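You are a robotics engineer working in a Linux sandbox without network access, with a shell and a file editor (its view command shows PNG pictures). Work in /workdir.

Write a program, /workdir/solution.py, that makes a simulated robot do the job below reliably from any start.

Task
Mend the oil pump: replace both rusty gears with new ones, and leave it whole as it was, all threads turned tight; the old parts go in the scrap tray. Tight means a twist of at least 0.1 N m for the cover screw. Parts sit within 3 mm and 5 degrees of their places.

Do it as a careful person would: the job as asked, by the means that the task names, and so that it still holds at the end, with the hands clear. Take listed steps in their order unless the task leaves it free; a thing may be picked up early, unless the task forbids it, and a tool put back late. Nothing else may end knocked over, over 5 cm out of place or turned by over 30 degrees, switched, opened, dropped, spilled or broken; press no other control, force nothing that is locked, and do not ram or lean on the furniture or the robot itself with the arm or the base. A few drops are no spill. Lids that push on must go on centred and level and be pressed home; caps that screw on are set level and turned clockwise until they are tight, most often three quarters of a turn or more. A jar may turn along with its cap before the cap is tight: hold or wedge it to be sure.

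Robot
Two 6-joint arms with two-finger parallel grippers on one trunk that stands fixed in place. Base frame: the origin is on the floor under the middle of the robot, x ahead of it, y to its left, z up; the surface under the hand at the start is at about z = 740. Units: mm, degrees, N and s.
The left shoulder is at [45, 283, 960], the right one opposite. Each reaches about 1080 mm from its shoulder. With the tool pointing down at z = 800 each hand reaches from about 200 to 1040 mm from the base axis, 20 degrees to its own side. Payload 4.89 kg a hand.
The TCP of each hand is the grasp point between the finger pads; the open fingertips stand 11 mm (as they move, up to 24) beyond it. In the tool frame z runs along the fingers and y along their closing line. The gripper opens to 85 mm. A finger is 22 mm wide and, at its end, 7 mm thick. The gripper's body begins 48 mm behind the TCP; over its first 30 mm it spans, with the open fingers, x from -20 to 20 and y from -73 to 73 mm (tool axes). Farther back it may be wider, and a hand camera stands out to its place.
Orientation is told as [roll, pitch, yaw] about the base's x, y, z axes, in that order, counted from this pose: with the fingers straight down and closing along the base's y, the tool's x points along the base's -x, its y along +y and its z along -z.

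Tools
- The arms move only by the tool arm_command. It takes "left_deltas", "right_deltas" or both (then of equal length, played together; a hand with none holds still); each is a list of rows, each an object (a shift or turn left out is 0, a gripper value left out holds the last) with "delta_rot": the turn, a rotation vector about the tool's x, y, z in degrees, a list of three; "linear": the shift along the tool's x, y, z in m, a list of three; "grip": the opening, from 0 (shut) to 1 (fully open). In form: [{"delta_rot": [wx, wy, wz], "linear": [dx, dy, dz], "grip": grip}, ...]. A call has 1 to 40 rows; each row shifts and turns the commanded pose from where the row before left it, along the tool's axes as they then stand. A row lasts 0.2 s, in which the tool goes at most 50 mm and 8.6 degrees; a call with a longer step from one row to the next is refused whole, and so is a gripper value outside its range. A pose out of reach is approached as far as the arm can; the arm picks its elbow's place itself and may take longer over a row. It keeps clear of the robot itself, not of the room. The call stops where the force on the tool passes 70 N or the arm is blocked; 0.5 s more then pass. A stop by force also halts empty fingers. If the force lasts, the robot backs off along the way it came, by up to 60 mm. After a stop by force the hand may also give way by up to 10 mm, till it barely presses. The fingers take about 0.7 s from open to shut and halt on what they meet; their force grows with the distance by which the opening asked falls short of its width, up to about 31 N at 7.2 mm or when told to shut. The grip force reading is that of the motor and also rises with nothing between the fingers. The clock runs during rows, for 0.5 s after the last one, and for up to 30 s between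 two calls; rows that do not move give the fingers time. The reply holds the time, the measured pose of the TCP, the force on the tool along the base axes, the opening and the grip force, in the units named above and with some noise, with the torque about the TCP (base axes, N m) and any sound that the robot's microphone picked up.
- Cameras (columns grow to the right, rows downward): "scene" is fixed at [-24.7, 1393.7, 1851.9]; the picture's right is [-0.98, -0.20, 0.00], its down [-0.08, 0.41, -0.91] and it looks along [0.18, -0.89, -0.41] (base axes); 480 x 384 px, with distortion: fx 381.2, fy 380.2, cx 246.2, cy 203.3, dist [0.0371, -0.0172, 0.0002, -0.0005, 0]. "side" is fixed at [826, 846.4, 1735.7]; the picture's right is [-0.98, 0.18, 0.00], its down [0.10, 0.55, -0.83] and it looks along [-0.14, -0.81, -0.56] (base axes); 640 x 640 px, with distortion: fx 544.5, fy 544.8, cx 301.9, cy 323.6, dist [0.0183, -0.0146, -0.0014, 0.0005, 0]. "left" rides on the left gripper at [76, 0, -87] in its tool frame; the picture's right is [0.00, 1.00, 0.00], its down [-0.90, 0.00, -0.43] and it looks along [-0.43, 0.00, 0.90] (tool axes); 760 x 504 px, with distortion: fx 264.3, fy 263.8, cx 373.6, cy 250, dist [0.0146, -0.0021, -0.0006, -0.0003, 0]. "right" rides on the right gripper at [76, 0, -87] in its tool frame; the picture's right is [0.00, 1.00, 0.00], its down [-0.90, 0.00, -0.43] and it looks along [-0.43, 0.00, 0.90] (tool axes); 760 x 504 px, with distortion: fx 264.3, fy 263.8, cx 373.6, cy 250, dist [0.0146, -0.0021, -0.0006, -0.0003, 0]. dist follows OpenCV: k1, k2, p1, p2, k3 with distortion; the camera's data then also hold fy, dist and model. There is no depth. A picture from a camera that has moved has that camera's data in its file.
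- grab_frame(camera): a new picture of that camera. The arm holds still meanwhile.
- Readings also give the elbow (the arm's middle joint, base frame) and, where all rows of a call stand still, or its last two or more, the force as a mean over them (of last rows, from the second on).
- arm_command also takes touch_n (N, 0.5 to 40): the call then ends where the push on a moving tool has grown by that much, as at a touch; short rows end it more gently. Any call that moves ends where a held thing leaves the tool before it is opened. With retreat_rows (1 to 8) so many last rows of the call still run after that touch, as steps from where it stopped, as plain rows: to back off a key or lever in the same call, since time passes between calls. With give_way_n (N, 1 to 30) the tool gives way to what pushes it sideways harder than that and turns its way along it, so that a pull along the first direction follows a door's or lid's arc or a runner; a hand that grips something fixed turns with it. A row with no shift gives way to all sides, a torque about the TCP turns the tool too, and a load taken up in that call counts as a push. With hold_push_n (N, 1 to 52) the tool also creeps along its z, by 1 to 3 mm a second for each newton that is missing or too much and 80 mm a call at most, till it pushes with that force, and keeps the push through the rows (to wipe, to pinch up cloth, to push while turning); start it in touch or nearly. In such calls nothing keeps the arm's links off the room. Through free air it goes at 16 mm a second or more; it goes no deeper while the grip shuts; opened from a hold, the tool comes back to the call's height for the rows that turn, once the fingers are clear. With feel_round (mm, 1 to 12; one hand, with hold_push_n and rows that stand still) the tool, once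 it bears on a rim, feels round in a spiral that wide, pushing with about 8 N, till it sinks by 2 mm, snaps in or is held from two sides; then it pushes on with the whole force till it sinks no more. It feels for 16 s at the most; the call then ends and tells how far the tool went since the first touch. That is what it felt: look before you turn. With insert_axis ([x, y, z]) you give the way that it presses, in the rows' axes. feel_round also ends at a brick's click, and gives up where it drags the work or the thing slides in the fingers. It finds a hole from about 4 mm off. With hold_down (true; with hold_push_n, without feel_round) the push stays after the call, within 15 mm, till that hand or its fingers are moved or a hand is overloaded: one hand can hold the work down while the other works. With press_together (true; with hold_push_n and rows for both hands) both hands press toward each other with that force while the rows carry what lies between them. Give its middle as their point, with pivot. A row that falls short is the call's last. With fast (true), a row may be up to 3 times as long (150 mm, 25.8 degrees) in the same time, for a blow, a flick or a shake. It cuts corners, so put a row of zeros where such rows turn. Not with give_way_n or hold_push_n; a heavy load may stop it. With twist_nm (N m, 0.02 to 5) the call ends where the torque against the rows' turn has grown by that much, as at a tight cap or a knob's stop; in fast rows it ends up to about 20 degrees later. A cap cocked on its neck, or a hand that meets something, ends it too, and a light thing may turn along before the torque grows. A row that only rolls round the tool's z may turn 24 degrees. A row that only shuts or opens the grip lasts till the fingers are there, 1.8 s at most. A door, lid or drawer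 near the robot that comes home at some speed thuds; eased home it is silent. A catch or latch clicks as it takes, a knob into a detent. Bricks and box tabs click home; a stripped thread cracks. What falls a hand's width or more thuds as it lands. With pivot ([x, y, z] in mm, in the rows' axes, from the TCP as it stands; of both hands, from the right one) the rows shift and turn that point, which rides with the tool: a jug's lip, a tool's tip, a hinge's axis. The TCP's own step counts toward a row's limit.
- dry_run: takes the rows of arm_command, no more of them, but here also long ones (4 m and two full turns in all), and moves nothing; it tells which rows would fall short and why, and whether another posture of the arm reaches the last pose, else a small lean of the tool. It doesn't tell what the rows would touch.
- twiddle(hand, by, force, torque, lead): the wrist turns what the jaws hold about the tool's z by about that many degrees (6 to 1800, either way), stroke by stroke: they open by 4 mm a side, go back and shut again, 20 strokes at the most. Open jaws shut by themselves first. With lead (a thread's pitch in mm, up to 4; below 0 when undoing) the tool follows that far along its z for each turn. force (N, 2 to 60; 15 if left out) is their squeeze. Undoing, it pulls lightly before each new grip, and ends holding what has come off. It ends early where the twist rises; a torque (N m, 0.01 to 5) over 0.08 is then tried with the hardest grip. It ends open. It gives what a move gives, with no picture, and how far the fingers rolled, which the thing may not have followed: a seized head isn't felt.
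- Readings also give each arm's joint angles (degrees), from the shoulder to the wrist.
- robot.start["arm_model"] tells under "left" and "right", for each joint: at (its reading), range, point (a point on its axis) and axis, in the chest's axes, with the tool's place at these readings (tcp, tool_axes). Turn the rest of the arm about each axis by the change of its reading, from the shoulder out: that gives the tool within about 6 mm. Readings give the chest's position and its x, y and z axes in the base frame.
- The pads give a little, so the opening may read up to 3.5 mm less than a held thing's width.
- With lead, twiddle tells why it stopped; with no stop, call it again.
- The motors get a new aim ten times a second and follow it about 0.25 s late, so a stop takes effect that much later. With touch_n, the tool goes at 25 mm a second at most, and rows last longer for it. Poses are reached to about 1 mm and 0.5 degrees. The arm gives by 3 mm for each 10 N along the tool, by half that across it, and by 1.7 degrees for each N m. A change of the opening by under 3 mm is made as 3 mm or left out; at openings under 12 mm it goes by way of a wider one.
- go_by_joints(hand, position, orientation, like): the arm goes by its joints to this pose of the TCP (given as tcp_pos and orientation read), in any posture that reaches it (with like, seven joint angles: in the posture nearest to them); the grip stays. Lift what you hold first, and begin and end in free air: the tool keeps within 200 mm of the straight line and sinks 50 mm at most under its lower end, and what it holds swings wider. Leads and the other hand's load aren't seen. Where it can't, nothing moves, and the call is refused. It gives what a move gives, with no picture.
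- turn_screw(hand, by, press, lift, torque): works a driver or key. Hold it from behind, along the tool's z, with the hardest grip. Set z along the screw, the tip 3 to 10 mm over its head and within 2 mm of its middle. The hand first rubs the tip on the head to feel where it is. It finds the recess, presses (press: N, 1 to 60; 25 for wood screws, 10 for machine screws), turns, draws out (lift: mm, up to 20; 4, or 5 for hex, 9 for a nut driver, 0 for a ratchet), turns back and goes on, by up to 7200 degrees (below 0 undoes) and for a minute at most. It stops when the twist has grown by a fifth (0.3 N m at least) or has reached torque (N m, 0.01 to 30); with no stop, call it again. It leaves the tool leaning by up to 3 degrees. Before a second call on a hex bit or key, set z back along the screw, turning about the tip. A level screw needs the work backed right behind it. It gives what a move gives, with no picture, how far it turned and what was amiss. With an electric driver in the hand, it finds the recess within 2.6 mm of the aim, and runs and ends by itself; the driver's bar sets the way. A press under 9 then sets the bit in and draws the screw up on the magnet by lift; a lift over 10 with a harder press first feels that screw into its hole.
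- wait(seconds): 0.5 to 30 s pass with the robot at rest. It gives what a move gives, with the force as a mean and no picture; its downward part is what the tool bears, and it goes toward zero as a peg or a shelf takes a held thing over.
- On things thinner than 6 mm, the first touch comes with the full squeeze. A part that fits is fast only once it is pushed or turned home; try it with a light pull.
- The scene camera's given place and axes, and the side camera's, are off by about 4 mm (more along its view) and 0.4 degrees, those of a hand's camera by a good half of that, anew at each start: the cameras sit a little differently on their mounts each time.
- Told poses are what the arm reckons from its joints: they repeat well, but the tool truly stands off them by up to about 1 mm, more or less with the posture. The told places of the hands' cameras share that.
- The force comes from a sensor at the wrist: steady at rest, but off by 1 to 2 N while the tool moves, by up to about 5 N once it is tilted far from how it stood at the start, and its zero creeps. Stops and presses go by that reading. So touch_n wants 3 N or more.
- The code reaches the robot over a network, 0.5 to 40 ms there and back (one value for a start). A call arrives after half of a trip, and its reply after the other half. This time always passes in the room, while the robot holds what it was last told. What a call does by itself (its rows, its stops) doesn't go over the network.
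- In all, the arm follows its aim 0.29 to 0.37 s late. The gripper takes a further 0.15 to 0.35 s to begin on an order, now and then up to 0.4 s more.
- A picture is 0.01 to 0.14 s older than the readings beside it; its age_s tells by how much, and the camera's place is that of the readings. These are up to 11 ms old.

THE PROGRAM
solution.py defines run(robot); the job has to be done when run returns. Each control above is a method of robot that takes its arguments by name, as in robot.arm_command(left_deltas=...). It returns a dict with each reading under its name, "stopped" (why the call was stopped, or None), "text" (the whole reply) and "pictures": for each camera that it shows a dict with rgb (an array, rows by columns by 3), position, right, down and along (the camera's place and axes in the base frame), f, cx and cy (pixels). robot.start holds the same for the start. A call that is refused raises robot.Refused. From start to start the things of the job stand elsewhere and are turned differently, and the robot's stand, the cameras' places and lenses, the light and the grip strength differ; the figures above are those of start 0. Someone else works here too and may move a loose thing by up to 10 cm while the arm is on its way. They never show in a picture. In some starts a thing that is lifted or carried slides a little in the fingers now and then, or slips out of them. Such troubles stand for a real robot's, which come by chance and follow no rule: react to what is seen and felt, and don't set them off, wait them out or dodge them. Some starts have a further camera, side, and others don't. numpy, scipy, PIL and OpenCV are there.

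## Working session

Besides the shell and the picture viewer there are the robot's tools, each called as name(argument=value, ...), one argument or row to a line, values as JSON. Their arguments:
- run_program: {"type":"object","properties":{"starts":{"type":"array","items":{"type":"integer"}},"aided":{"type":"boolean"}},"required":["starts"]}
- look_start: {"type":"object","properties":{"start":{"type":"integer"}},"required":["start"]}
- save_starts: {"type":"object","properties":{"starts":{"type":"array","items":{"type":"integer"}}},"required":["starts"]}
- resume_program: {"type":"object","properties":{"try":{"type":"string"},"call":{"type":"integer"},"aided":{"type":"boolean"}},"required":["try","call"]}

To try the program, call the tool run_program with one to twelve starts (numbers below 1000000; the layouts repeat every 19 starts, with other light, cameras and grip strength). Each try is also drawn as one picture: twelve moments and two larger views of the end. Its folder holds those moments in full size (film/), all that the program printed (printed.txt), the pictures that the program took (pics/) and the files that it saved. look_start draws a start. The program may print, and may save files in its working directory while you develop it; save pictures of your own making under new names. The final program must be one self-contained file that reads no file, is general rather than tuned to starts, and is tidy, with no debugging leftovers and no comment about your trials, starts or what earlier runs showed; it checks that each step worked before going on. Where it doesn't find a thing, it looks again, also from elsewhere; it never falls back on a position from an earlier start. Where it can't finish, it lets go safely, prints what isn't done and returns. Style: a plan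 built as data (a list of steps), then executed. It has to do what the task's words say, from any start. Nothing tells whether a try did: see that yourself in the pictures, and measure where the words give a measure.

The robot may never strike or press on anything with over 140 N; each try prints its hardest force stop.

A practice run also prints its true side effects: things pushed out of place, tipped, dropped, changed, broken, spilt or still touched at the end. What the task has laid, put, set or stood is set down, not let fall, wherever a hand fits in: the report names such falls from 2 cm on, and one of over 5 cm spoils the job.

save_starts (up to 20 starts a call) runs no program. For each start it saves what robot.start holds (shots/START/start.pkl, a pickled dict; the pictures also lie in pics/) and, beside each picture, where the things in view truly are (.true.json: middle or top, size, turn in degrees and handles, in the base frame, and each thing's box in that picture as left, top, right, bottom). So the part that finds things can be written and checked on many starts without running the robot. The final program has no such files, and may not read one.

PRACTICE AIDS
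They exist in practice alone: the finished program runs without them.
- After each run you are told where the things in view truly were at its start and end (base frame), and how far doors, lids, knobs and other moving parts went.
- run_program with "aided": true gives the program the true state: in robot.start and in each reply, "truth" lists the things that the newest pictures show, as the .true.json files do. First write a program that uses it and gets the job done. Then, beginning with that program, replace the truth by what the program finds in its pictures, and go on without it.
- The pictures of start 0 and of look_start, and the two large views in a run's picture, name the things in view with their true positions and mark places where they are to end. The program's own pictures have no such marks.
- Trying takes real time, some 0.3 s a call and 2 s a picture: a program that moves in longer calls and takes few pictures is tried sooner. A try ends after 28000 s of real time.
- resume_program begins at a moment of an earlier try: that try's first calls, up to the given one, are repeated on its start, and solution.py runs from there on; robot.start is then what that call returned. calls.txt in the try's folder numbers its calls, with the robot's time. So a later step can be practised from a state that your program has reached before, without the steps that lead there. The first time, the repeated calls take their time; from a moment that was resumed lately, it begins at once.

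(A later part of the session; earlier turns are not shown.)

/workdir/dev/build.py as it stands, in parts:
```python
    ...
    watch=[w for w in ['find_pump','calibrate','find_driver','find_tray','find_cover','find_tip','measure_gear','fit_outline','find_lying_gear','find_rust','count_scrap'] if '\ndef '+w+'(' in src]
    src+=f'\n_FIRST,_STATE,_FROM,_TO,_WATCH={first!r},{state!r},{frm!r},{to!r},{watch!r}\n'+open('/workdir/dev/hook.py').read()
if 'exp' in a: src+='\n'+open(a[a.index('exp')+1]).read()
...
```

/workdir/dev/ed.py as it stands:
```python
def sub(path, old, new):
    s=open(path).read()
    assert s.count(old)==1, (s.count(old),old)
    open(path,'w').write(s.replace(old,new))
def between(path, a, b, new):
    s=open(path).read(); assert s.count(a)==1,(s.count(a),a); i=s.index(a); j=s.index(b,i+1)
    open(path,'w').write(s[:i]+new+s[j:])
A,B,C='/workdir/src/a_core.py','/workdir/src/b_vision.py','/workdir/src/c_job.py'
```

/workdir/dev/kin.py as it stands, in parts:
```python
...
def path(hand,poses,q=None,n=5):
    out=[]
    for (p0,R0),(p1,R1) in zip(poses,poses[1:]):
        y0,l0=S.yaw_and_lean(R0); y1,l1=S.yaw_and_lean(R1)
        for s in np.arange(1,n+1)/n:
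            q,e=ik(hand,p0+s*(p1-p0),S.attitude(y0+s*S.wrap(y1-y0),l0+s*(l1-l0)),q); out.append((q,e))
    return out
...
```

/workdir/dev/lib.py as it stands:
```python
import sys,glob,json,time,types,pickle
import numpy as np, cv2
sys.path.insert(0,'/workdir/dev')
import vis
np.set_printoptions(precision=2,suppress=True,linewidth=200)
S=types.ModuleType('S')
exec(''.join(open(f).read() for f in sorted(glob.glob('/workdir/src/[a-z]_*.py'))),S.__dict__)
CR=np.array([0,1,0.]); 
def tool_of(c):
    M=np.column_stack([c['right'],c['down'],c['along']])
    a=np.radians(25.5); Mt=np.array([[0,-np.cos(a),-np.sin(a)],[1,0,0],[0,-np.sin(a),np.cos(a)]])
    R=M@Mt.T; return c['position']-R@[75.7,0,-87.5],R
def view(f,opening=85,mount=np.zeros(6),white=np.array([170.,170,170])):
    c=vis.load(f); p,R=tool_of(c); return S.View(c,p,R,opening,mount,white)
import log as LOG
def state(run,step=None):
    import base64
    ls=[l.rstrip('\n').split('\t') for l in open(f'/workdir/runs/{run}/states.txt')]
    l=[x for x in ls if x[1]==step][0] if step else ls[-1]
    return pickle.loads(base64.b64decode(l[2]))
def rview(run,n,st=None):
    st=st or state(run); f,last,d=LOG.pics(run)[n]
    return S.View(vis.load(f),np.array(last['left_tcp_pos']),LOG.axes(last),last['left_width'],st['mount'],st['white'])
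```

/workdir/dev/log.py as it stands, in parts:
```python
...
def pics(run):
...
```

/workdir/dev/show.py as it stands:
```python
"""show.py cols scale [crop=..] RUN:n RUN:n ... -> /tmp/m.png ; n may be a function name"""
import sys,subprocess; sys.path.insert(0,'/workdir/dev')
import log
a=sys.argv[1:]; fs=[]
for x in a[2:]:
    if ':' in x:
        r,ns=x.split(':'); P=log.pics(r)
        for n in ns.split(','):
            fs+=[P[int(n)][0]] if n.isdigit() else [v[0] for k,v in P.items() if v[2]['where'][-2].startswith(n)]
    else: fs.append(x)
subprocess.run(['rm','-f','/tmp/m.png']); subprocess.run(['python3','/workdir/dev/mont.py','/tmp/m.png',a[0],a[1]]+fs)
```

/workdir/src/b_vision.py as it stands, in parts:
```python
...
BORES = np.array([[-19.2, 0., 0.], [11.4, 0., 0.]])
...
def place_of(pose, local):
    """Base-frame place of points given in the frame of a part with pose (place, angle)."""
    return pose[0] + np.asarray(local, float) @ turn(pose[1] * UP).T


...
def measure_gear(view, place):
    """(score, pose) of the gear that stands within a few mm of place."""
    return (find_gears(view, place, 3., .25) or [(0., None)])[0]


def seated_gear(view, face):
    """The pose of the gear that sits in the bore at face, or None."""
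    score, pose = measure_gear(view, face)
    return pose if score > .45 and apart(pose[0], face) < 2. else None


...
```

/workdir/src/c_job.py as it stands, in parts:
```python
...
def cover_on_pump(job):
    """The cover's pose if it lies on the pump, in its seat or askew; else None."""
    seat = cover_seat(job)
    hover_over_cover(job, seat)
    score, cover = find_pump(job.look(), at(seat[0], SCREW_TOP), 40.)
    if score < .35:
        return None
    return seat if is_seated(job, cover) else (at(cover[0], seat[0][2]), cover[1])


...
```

```bash
cd /workdir && python3 dev/log.py 026_start116 236 312 | cut -c1-230
```

```text
236    pic ek>seek>sightings>look_at>look
237 494 aim>travel [835.3   7.9 912.7] [  0   0 -45] F [ 0.   1.6 -0.5] w 25.9 5.6 
238    pic ek>seek>sightings>look_at>look
      # find_lying_gear 0.7799291 (([656.14, -7.44, 757.5 ]), (60.0))
239 497 aim>travel [684.3 -35.2 912.7] [  0   0 -45] F [0.1 1.1 0.2] w 25.9 5.6 
240    pic r>stand_gear_up>seek>seek>look
      # find_lying_gear 0.6719055 (([657.54, -6.04, 757.5 ]), (57.0))
241 499 aim>travel [835.1   7.5 912.5] [  0   0 -45] F [-0.3 -0.8 -0.9] w 25.9 5.6 
242    pic gear_up>free_spot>look_at>look
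243 502 aim>travel [ 665.  -162.2  913.9] [  0   0 -45] F [ 0.5  1.  -0.1] w 25.9 5.6 
244    pic gear_up>free_spot>look_at>look
245 505 aim>travel [958.6 172.8 913.8] [  5  -8 -45] F [ 0.1 -0.2 -0.1] w 25.9 5.6 
246    pic gear_up>free_spot>look_at>look
247 508 aim>travel [711.1 -24.1 913.2] [  0   0 -45] F [0.  0.8 0.2] w 25.9 5.6 
248    pic gear_up>free_spot>look_at>look
249 510 aim>travel [866.5 132.2 912.9] [  0   0 -45] F [-0.5  0.   0.1] w 25.9 5.6 
250    pic gear_up>free_spot>look_at>look
251 512 aim>travel [685.1 -34.5 913.6] [  0   0 -45] F [ 0.5  1.6 -0.2] w 25.9 5.6 
252    pic r>stand_gear_up>seek>seek>look
      # find_lying_gear 0.66761816 (([657.54, -5.44, 757.5 ]), (58.0))
253 515 fish_up>travel [657.7  -5.  830.1] [   0    0 -122] F [-0.4  0.1 -0.4] w 56.0 5.6 
254 518 fish_up>pick>approach [658.7  -4.9 778.7] [   0    0 -122] F [-0.5  0.1  1.5] w 56.8 5.6 new[-4.3  0.7 21.7]y-32t90 stopped in row 12 (left hand): the force on the tool changed by as much as was asked; the 
255 520 pick>approach [656.2  -5.5 782. ] [   0    0 -122] F [-0.6  0.5 -0.5] w 56.0 5.6 new[-2.7  2.5 25. ]y-32t90 
256 522 stand_gear_up>fish_up>pick>take [656.1  -5.9 782. ] [   0    0 -122] F [-0.3  0.3  0.1] w 29.1 5.6 new[-2.5  0.2 25. ]y-32t90 
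257 524 fish_up>lift [658.6  -5.5 843. ] [   0    0 -122] F [-0.5  0.9 -1.8] w 29.1 5.6 new[-1.6  0.5 25. ]y-32t90 
258 527 stand_gear_up>travel [804.9 169.1 824.4] [  0   0 -45] F [-0.4  0.1 -2.2] w 29.1 5.6 new[-2.2  0.7 25.4]y45t90 
259 530 stand_gear_up>set_down>approach [804.9 169.2 790. ] [  0   0 -45] F [-0.2  1.2 -0.9] w 29.1 5.6 new[-1.8  0.  25. ]y45t90 
260 532 stand_gear_up>set_down>lower [804.9 169.3 782.2] [  0   0 -45] F [-0.7  0.7 -0.1] w 29.1 5.6 new[-2.5  0.7 25.2]y45t90 stopped in row 10 (left hand): the force on the tool changed by as much as was asked; the 
261 534 w_gear>stand_gear_up>set_down>open [804.9 169.3 782.2] [  0   0 -45] F [-0.8  0.5 -0.5] w 53.1 5.6 new[-2.5  0.7 25.2]y45t90 
262 535 stand_gear_up>set_down [804.4 168.1 849.8] [  0   0 -45] F [-0.2  0.8 -0.6] w 53.1 5.6 
263 537 aim>travel [832.6 143.3 912.9] [  0   0 -45] F [-0.5  0.3 -0.5] w 53.1 5.6 
264    pic r>stand_gear_up>seek>seek>look
      # find_lying_gear 0.86442757 (([804.78, 169.64, 757.5 ]), (137.0))
265 542 stand_gear_up>travel [794.9 178.1 824.9] [  0  50 137] F [-0.4  1.2  1. ] w 53.1 5.6 
266 545 stand_gear_up>pick>approach [794.1 179.1 765.8] [  0  50 137] F [-0.1  1.6  1.4] w 53.1 5.6 new[ 4.2 -0.6 18.7]y45t90 
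267 547 p_new_gear>stand_gear_up>pick>take [794.2 179.  766. ] [  0  50 137] F [-0.2  1.7  1.5] w 35.5 5.6 new[ 3.9 -0.7 18.7]y47t90 
268 549 stand_gear_up>lift [794.9 178.6 824.4] [  0  50 137] F [-1.1  2.  -0.9] w 35.5 5.6 new[ 4.3  0.3 18.2]y47t90 
269 552 stand_gear_up>travel [798.5 177.2 846. ] [  0 -40 -45] F [-0.2  1.6 -0.2] w 35.5 5.6 new[ 3.9  0.3 18.8]y-135t0 
270 555 stand_gear_up>set_down>approach [799.1 176.8 810.7] [  0 -40 -45] F [-0.4  1.  -0.7] w 35.5 5.6 new[ 3.8  0.9 18.6]y-135t1 
271 560 stand_gear_up>set_down>lower [798.4 177.6 784.3] [  0 -40 -45] F [-0.8  0.8  1.2] w 35.5 5.6 new[ 3.3  0.  18.5]y-135t0 stopped in row 23 (left hand): the force on the tool changed by as much as was asked; the 
272 561 w_gear>stand_gear_up>set_down>open [798.4 177.6 784.3] [  0 -40 -45] F [-0.7  1.2  0.7] w 60.0 5.6 new[ 3.8  0.8 18. ]y-135t0 
273 563 stand_gear_up>set_down [798.2 176.8 870.3] [  0 -40 -45] F [-0.7  1.   0.3] w 60.0 5.6 
274 565 aim>travel [835.8   7.4 912.6] [  0   0 -45] F [-0.1  0.3 -0.1] w 60.0 5.6 
275    pic ek>seek>sightings>look_at>look
276 567 aim>travel [ 665.7 -161.4  913.4] [  0   0 -45] F [0.3 0.9 0.2] w 60.0 5.6 
277    pic ek>seek>sightings>look_at>look
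      # measure_gear 0.3386477 (([ 567.42, -325.18, 782. ]), np.float32(2.0199811))
278 571 aim>travel [959.8 171.2 914.5] [  5  -8 -45] F [0.2 0.6 0.1] w 60.0 5.6 
279    pic ek>seek>sightings>look_at>look
280 574 aim>travel [711.6 -24.6 911.8] [  0   0 -45] F [-0.4  0.2 -0.2] w 60.0 5.6 
281    pic ek>seek>sightings>look_at>look
      # measure_gear 0.7107519 (([805.64, 172.12, 782. ]), np.float32(9.594635))
282 578 hover>travel [800.6 171.3 859.3] [   0   30 -166] F [-0.3  1.  -0.1] w 40.0 5.6 
283    pic ick_up_new_gear>seek>seek>look
      # measure_gear 0.7121431 (([805.14, 171.62, 782. ]), np.float32(9.207265))
284 581 pick_up_new_gear>pick>approach [800.9 169.6 809.6] [   0   30 -166] F [-0.2  0.  -0.4] w 40.0 5.6 new[-16.8  -1.3  38.3]y-135t0 
285 582 it_gear>pick_up_new_gear>pick>take [801.1 170.9 809.6] [   0   30 -166] F [-0.1  0.6  0.2] w 11.5 5.6 new[-17.1  -0.3  38.1]y-135t0 
286 584 pick_up_new_gear>lift [799.7 169.8 858.9] [   0   30 -166] F [ 0.4  0.4 -1.3] w 11.5 5.6 new[-17.3  -0.2  38.4]y-135t1 
287 587 insert_gear>travel [749.1 -83.8 875.2] [   0   30 -149] F [-0.2  0.4 -1.8] w 11.5 5.6 new[-17.3   0.3  38.7]y-117t0 
288 588 fit_gear>insert_gear>approach [749.2 -84.  857.2] [   0   30 -148] F [ 0.2  0.2 -1.1] w 11.5 5.6 new[-17.3   0.1  38.8]y-117t0 
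289 590 insert_gear>feel_for_hole [748.9 -83.  851.8] [   0   30 -148] F [ 0.2  0.3 -1.8] w 11.5 5.6 new[-17.6  -0.3  38.1]y-117t0 
290 594 insert_gear>feel_for_hole>lower [750.  -83.  840.7] [   0   29 -149] F [-0.1  1.1 -1.4] w 11.5 5.6 new[-17.3  -0.2  38.1]y-117t0 
291 598 fit_gear>insert_gear>lower [749.1 -83.4 825.5] [   0   30 -148] F [0.4 0.3 0.9] w 11.5 5.6 new[ 8.2 -7.3 52.6]y-171t0 new[-16.8  -0.3  38.2]y-117t0 stopped in row 16 (left hand): the force on the tool changed by as much as
292 599 fit_gear>insert_gear>open [749.1 -83.4 825.5] [   0   30 -148] F [0.  0.  0.5] w 26.4 5.6 new[ 8.2 -7.3 52.6]y-171t0 new[-16.8  -0.3  38.2]y-117t0 
293 600 fit_gear>insert_gear [749.  -82.9 875.8] [   1   29 -149] F [-0.4  0.4 -1.3] w 26.4 5.6 
294    pic fit_gear>look
      # measure_gear 0.8082542 (([752.7, -81.1, 798. ]), np.float32(-8.844751))
295 602 hover_over_cover>travel [761.8 -72.7 905.8] [   0    0 -135] F [-0.3  0.4 -0.7] w 50.4 5.6 
296    pic e_cover_off>cover_on_pump>look
      # find_pump 0.3608316 (([754.78, -75.36, 810. ]), (23.0))
297 606 aim>travel [835.3   8.4 912.6] [  0   0 -45] F [0.1 0.  0.4] w 50.4 5.6 
298    pic ver_off>free_spot>look_at>look
299 608 aim>travel [ 664.7 -162.5  913.6] [  0   0 -45] F [0.  1.1 0.8] w 50.4 5.6 
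300    pic ver_off>free_spot>look_at>look
301 612 aim>travel [960.4 172.8 916.4] [  5  -8 -45] F [ 0.3 -0.3  0.1] w 50.4 5.6 
302    pic ver_off>free_spot>look_at>look
303 614 aim>travel [711.3 -24.6 913.3] [  0   0 -45] F [ 0.3  0.6 -0.1] w 50.4 5.6 
304    pic ver_off>free_spot>look_at>look
305 617 aim>travel [866.8 131.1 913.3] [  0   0 -45] F [-0.4  0.9  0.4] w 50.4 5.6 
306    pic ver_off>free_spot>look_at>look
307 620 lift_cover>travel [754.1 -76.9 876.6] [ 0  0 23] F [0.5 0.3 0.7] w 50.4 5.6 
308 622 lift_cover>pick>approach [752.3 -75.7 830.7] [ 0  0 23] F [0.1 0.1 0.5] w 50.4 5.6 new[-26.2   6.   46.6]y-171t0 new[ 1.4 -5.1 46.7]y-117t0 
309 624 ake_cover_off>lift_cover>pick>take [753.8 -79.6 831.1] [-1  0 23] F [ 6.4 -8.4 -0.3] w 12.0 5.6 new[-26.2  10.6  47. ]y-171t0 new[ 1.4 -0.5 47.1]y-117t1 
310 626 lift_cover>pick>take>open [753.8 -79.7 831. ] [-1  0 23] F [ 0.4  0.7 -0.4] w 49.9 5.6 new[-26.2  10.7  46.9]y-171t0 new[ 1.3 -0.4 47. ]y-117t0 
      # TROUBLE put the cover on the left hand did not get hold of the cover
311 629 raise_left_hand [752.9 -76.8 912. ] [ 0  0 23] F [-0.4  0.9 -0.8] w 49.9 5.6 
312 631 hover_over_cover>travel [762.3 -72.3 905.9] [   0    0 -135] F [-0.7  0.3  0.4] w 49.9 5.6 
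```

```bash
cd /workdir && python3 - <<'EOF'
import sys; sys.path.insert(0,'/workdir/dev')
from ed import *
sub(C,"    if score < .35:\n        return None","    if score < .3 or any(seated_gear(job.view, face) for face in place_of(job.pump, BORES)):\n        return None")
EOF
python3 - <<'EOF'
import sys; sys.path.insert(0,'/workdir/dev')
from lib import *
st=state('026_start116'); v=rview('026_start116',296,st)
print([S.measure_gear(v,f) for f in S.place_of(st['pump'],S.BORES)])
for run in ['025_start114','025_start119','025_start122']:
    st=state(run)
    for n,(f,last,d) in LOG.pics(run).items():
        if d['where'][-2].startswith('put_cover_on') and last['left_finger_force']<8: print([S.measure_gear(rview(run,n,st),f)[0] for f in S.place_of(st['pump'],S.BORES)])
EOF
python3 dev/show.py 3 0.7 026_start116:252,264,296; python3 dev/build.py from 025_start120 193 to "put the cover on"
```

```text
[(np.float32(0.77110773), (array([774.6, -60. , 798. ]), np.float32(9.176495))), (np.float32(0.7907232), (array([752.7, -81.4, 798. ]), np.float32(-8.738089)))]
[0.0, 0.0]
[0.0, 0.0]
[0.0, 0.0]
resume 025_start120 call 193
UNDEFINED i in top
unused reach in calibrate
unused heads in misses
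```

View /tmp/m.png

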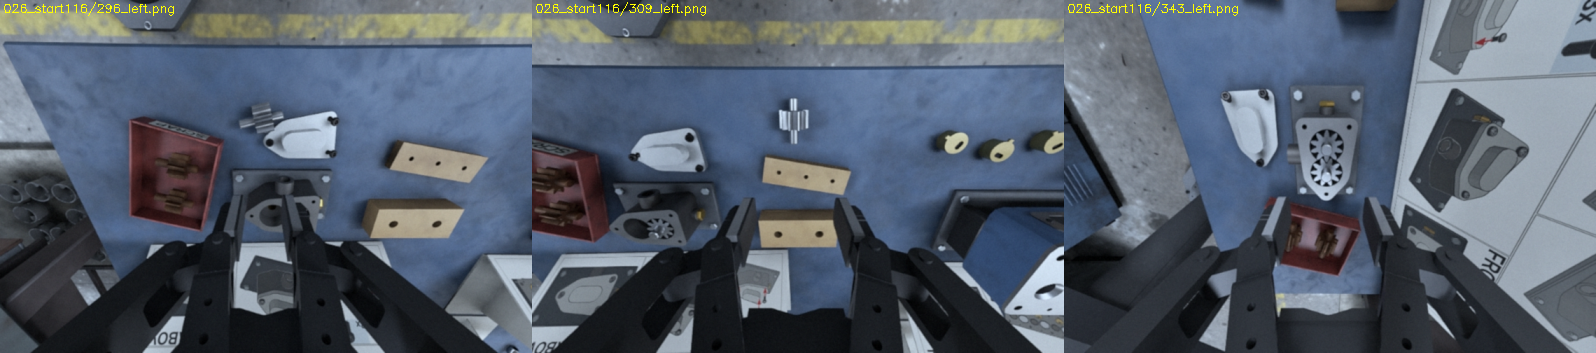

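resume_program(
  try="025_start120",
  call=193,
  aided=true,
)

```text
start 120: the program ran to its end; ended at 582 s after 88 calls; force stops 0; side effects: pump driver is still touched; picture: runs/027_start120/film.png
truly, at the start (base frame, mm): new gear middle [1036.0, 99.0, 768.0], turned -174.0 degrees; new gear middle [712.0, 86.0, 768.0], turned -16.0 degrees; pump cover middle [725.0, -38.0, 810.0], turned -135.0 degrees; cover screw middle [697.0, -66.0, 800.0], turned -135.0 degrees; scrap tray top [552.0, -133.0, 744.0], turned -127.0 degrees; scrap tray middle [552.0, -133.0, 755.0], turned -127.0 degrees; leaflet middle [908.0, -142.0, 873.0], turned -136.0 degrees
truly, at the end (base frame, mm): new gear middle [718.0, -46.0, 784.0], turned -154.0 degrees; new gear middle [739.0, -25.0, 784.0], turned 10.0 degrees; pump cover middle [726.0, -39.0, 810.0], turned -135.0 degrees; cover screw middle [738.0, 6.0, 806.0], turned 113.0 degrees; cover screw middle [770.0, -26.0, 806.0], turned 23.0 degrees; cover screw middle [697.0, -66.0, 806.0], turned 111.0 degrees; rusty gear middle [542.0, -120.0, 761.0], turned -49.0 degrees; rusty gear middle [568.0, -157.0, 761.0], turned -46.0 degrees; scrap tray top [552.0, -133.0, 744.0], turned -127.0 degrees; stubby screwdriver middle [636.0, -326.0, 984.0], turned 153.0 degrees; leaflet middle [908.0, -142.0, 873.0], turned -136.0 degrees; gear block middle [869.0, 44.0, 755.0], turned -148.0 degrees; screw block middle [832.0, 124.0, 747.0], turned -138.0 degrees; scrap tray middle [552.0, -133.0, 755.0], turned -127.0 degrees
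The pump is mended.
calls 281 real 248 s
```

```bash
cd /workdir && python3 dev/log.py 027_start120 193 225 | cut -c1-200; grep -v -e feel runs/027_start120/notes.txt | tail -22 | cut -c1-120
```

```text
194 426 pick_up_old_gear>travel [717.3 -46.2 877.1] [ 0  0 45] F [-0.1  0.2  0. ] w 26.0 5.6 
195    pic rap_gear>pick_up_old_gear>look
      # measure_gear 0.00 None
196 429 aim>travel [ 578.7 -160.5  913.1] [  0   0 -45] F [ 0.7  0.4 -1. ] w 26.0 5.6 
197    pic _scrap>find_the_tray>seek>look
      # find_tray 0.96741384 (([ 551.59, -132.16, 770. ]), (53.0))
      # count_scrap 1
      # measure_gear 0.00 None
      # measure_gear 0.00 None
198 432 aim>travel [753.5 -65.9 912.9] [  0   0 -45] F [1.  0.4 0. ] w 26.0 5.6 
199    pic gear>find_stray_gear>seek>look
      # find_rust 0.9617143 (([718.88, -51.04, 757.5 ]), (64.34730754789517))
      # find_rust 0.7141398 (([713.88, -41.51, 815.5 ]), (65.40022435811765))
200 433 aim>travel [741.9 -69.  912.7] [  0   0 -45] F [1.2 0.1 0.3] w 26.0 5.6 
201    pic gear>find_stray_gear>seek>look
      # find_rust 0.9453514 (([721.23, -50.04, 757.5 ]), (60.00669889160837))
      # find_rust 0.66520226 (([712.91, -41.6 , 815.5 ]), (59.76637216466537))
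202 435 fish_up>travel [712.9 -42.3 888.6] [   0    0 -120] F [ 0.3 -0.6 -0.1] w 56.0 5.6 
203 439 fish_up>pick>approach [713.6 -41.7 824.6] [   0    0 -120] F [1.  0.2 0.1] w 56.0 5.6 old[-1.1  4.6 22.6]y-132t33 
204 441 pick_up_old_gear>fish_up>pick>take [716.2 -42.6 827.8] [   1    0 -120] F [ 6.8 -3.5  5.6] w 38.4 5.6 old[-1.7  1.6 24.8]y-131t36 
205 442 fish_up>lift [710.7 -41.2 879.3] [  -1    0 -120] F [-0.2 -0.7 -1.2] w 38.4 5.6 old[-1.4  1.4 24.3]y-131t35 
206 446 hover>travel [ 578.3 -148.   834.1] [  1   0 -37] F [-0.2 -0.4 -0.8] w 38.4 5.6 old[-1.3  0.7 24.1]y-47t36 
207    pic p_gear>find_the_tray>seek>look
      # find_tray 0.7135298 (([ 551.59, -132.16, 770. ]), (52.0))
208 448 scrap_gear>set_down>approach [ 577.2 -148.2  798.8] [  1   0 -38] F [-0.3 -0.5 -0.7] w 38.4 5.6 old[45.1  0.1 37.8]y-49t90 old[-1.3  0.9 24.8]y-48t36 scrap tray[29.2 -4.1 43.7]y-127t0 
209 450 scrap_gear>set_down>lower [ 577.4 -148.5  793.8] [  1   0 -38] F [ 0.8 -0.4  0.4] w 38.4 5.6 old[45.4  0.2 32.8]y-49t90 old[-1.6  0.2 24.8]y-48t36 scrap tray[29.6 -4.  38.7]y-127t0 stopped in 
210 452 scrap_gear>set_down>open [ 577.5 -148.5  793.8] [  1   0 -38] F [ 0.9 -0.1 -0.1] w 62.7 5.6 old[45.5  0.2 32.8]y-49t90 old[  2.3 -13.1  32.6]y-46t90 scrap tray[29.6 -4.  38.7]y-127t0 
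211 453 scrap_gear>set_down [ 577.  -147.5  859.1] [  0   0 -38] F [-0.1 -0.7  0. ] w 62.7 5.6 
212 454 aim>travel [ 579.2 -160.4  912.5] [  0   0 -45] F [-0.3 -0.4 -0.2] w 62.7 5.6 
213    pic _scrap>find_the_tray>seek>look
      # find_tray 0.9679016 (([ 551.59, -132.16, 770. ]), (52.0))
      # count_scrap 2
214 457 aim>travel [768.3 -53.2 891.4] [  0   0 -45] F [ 0.4 -0.6 -0.4] w 62.7 5.6 
215    pic fit_gear>look_at>look
      # measure_gear 0.00 None
216 458 aim>travel [799.2  43.5 913.4] [  0   0 -45] F [ 0.5 -1.2  0.3] w 62.7 5.6 
217    pic ek>seek>sightings>look_at>look
      # measure_gear 0.80371773 (([711.18, 85.96, 782. ]), np.float32(-15.915912))
218 461 hover>travel [706.3  84.8 859.9] [   0   30 -175] F [0.9 0.1 0.9] w 39.5 5.6 
219    pic ick_up_new_gear>seek>seek>look
      # measure_gear 0.710024 (([711.68, 85.96, 782. ]), np.float32(-16.195108))
220 464 pick_up_new_gear>pick>approach [706.3  85.2 809.2] [   0   30 -175] F [ 0.1 -0.8  1.3] w 39.5 5.6 new[-15.5  -0.1  38.6]y-16t0 
221 466 it_gear>pick_up_new_gear>pick>take [706.1  85.3 809.1] [   0   30 -175] F [0.1 0.  2.4] w 12.0 5.6 new[-15.4   0.6  38.6]y-16t1 
222 467 pick_up_new_gear>lift [706.5  85.4 859.1] [   0   30 -175] F [ 0.6  0.6 -0.8] w 12.0 5.6 new[-15.7   0.1  38.4]y-16t1 
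223 469 insert_gear>travel [732.6 -27.3 874.7] [   1   30 -150] F [0.2 1.5 0.2] w 12.0 5.6 new[-15.3   0.3  38.2]y9t0 
224 471 fit_gear>insert_gear>approach [734.5 -27.8 856.6] [   0   30 -150] F [ 0.4  0.8 -0.7] w 12.0 5.6 new[-16.3  -0.3  38.6]y9t1 
225 472 insert_gear>feel_for_hole [734.6 -27.7 852.4] [   0   30 -150] F [ 0.3  0.8 -0.4] w 12.0 5.6 new[-16.3  -0.2  38.4]y9t1 
199 find_rust 0.7141398 (array([713.88, -41.51, 815.5 ]), np.float64(65.40022435811765))
201 find_rust 0.9453514 (array([721.23, -50.04, 757.5 ]), np.float64(60.00669889160837))
201 find_rust 0.66520226 (array([712.91, -41.6 , 815.5 ]), np.float64(59.76637216466537))
207 find_tray 0.7135298 (array([ 551.59, -132.16,  770.  ]), np.float64(52.0))
213 find_tray 0.9679016 (array([ 551.59, -132.16,  770.  ]), np.float64(52.0))
213 count_scrap 2
215 measure_gear 0.00 None
217 measure_gear 0.80371773 (array([711.18,  85.96, 782.  ]), np.float32(-15.915912))
219 measure_gear 0.710024 (array([711.68,  85.96, 782.  ]), np.float32(-16.195108))
243 measure_gear 0.8432522 (array([739.25, -23.8 , 798.  ]), np.float32(9.561849))
245 measure_gear 0.00 None
249 measure_gear 0.32070896 (array([597.14, -27.91, 782.  ]), np.float32(-4.0947638))
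251 measure_gear 0.50231856 (array([1036.32,   99.45,  782.  ]), np.float32(6.277769))
253 measure_gear 0.65931123 (array([1036.32,   99.2 ,  782.  ]), np.float32(6.001578))
264 measure_gear 0.77280474 (array([717.6 , -45.92, 798.  ]), np.float32(-10.130424))
266 find_pump 0.33162877 (array([719.36, -49.52, 810.  ]), np.float64(2.0))
266 measure_gear 0.785066 (array([739.5 , -24.05, 798.  ]), np.float32(9.538652))
268 find_cover 0.9080259 (array([641.16,  21.88, 748.  ]), np.float64(-135.0))
275 fit_outline (array([-1.25, -0.1 ,  0.  ]), np.float64(-0.6179897901635448)) 0.73
281 find_pump 0.530625 (array([725.16, -38.12, 810.  ]), np.float64(-135.0))
281 measure_gear 0.00 None
281 measure_gear 0.00 None
```

```bash
cd /workdir && python3 dev/build.py
```

```text
UNDEFINED i in top
unused reach in calibrate
unused heads in misses
```

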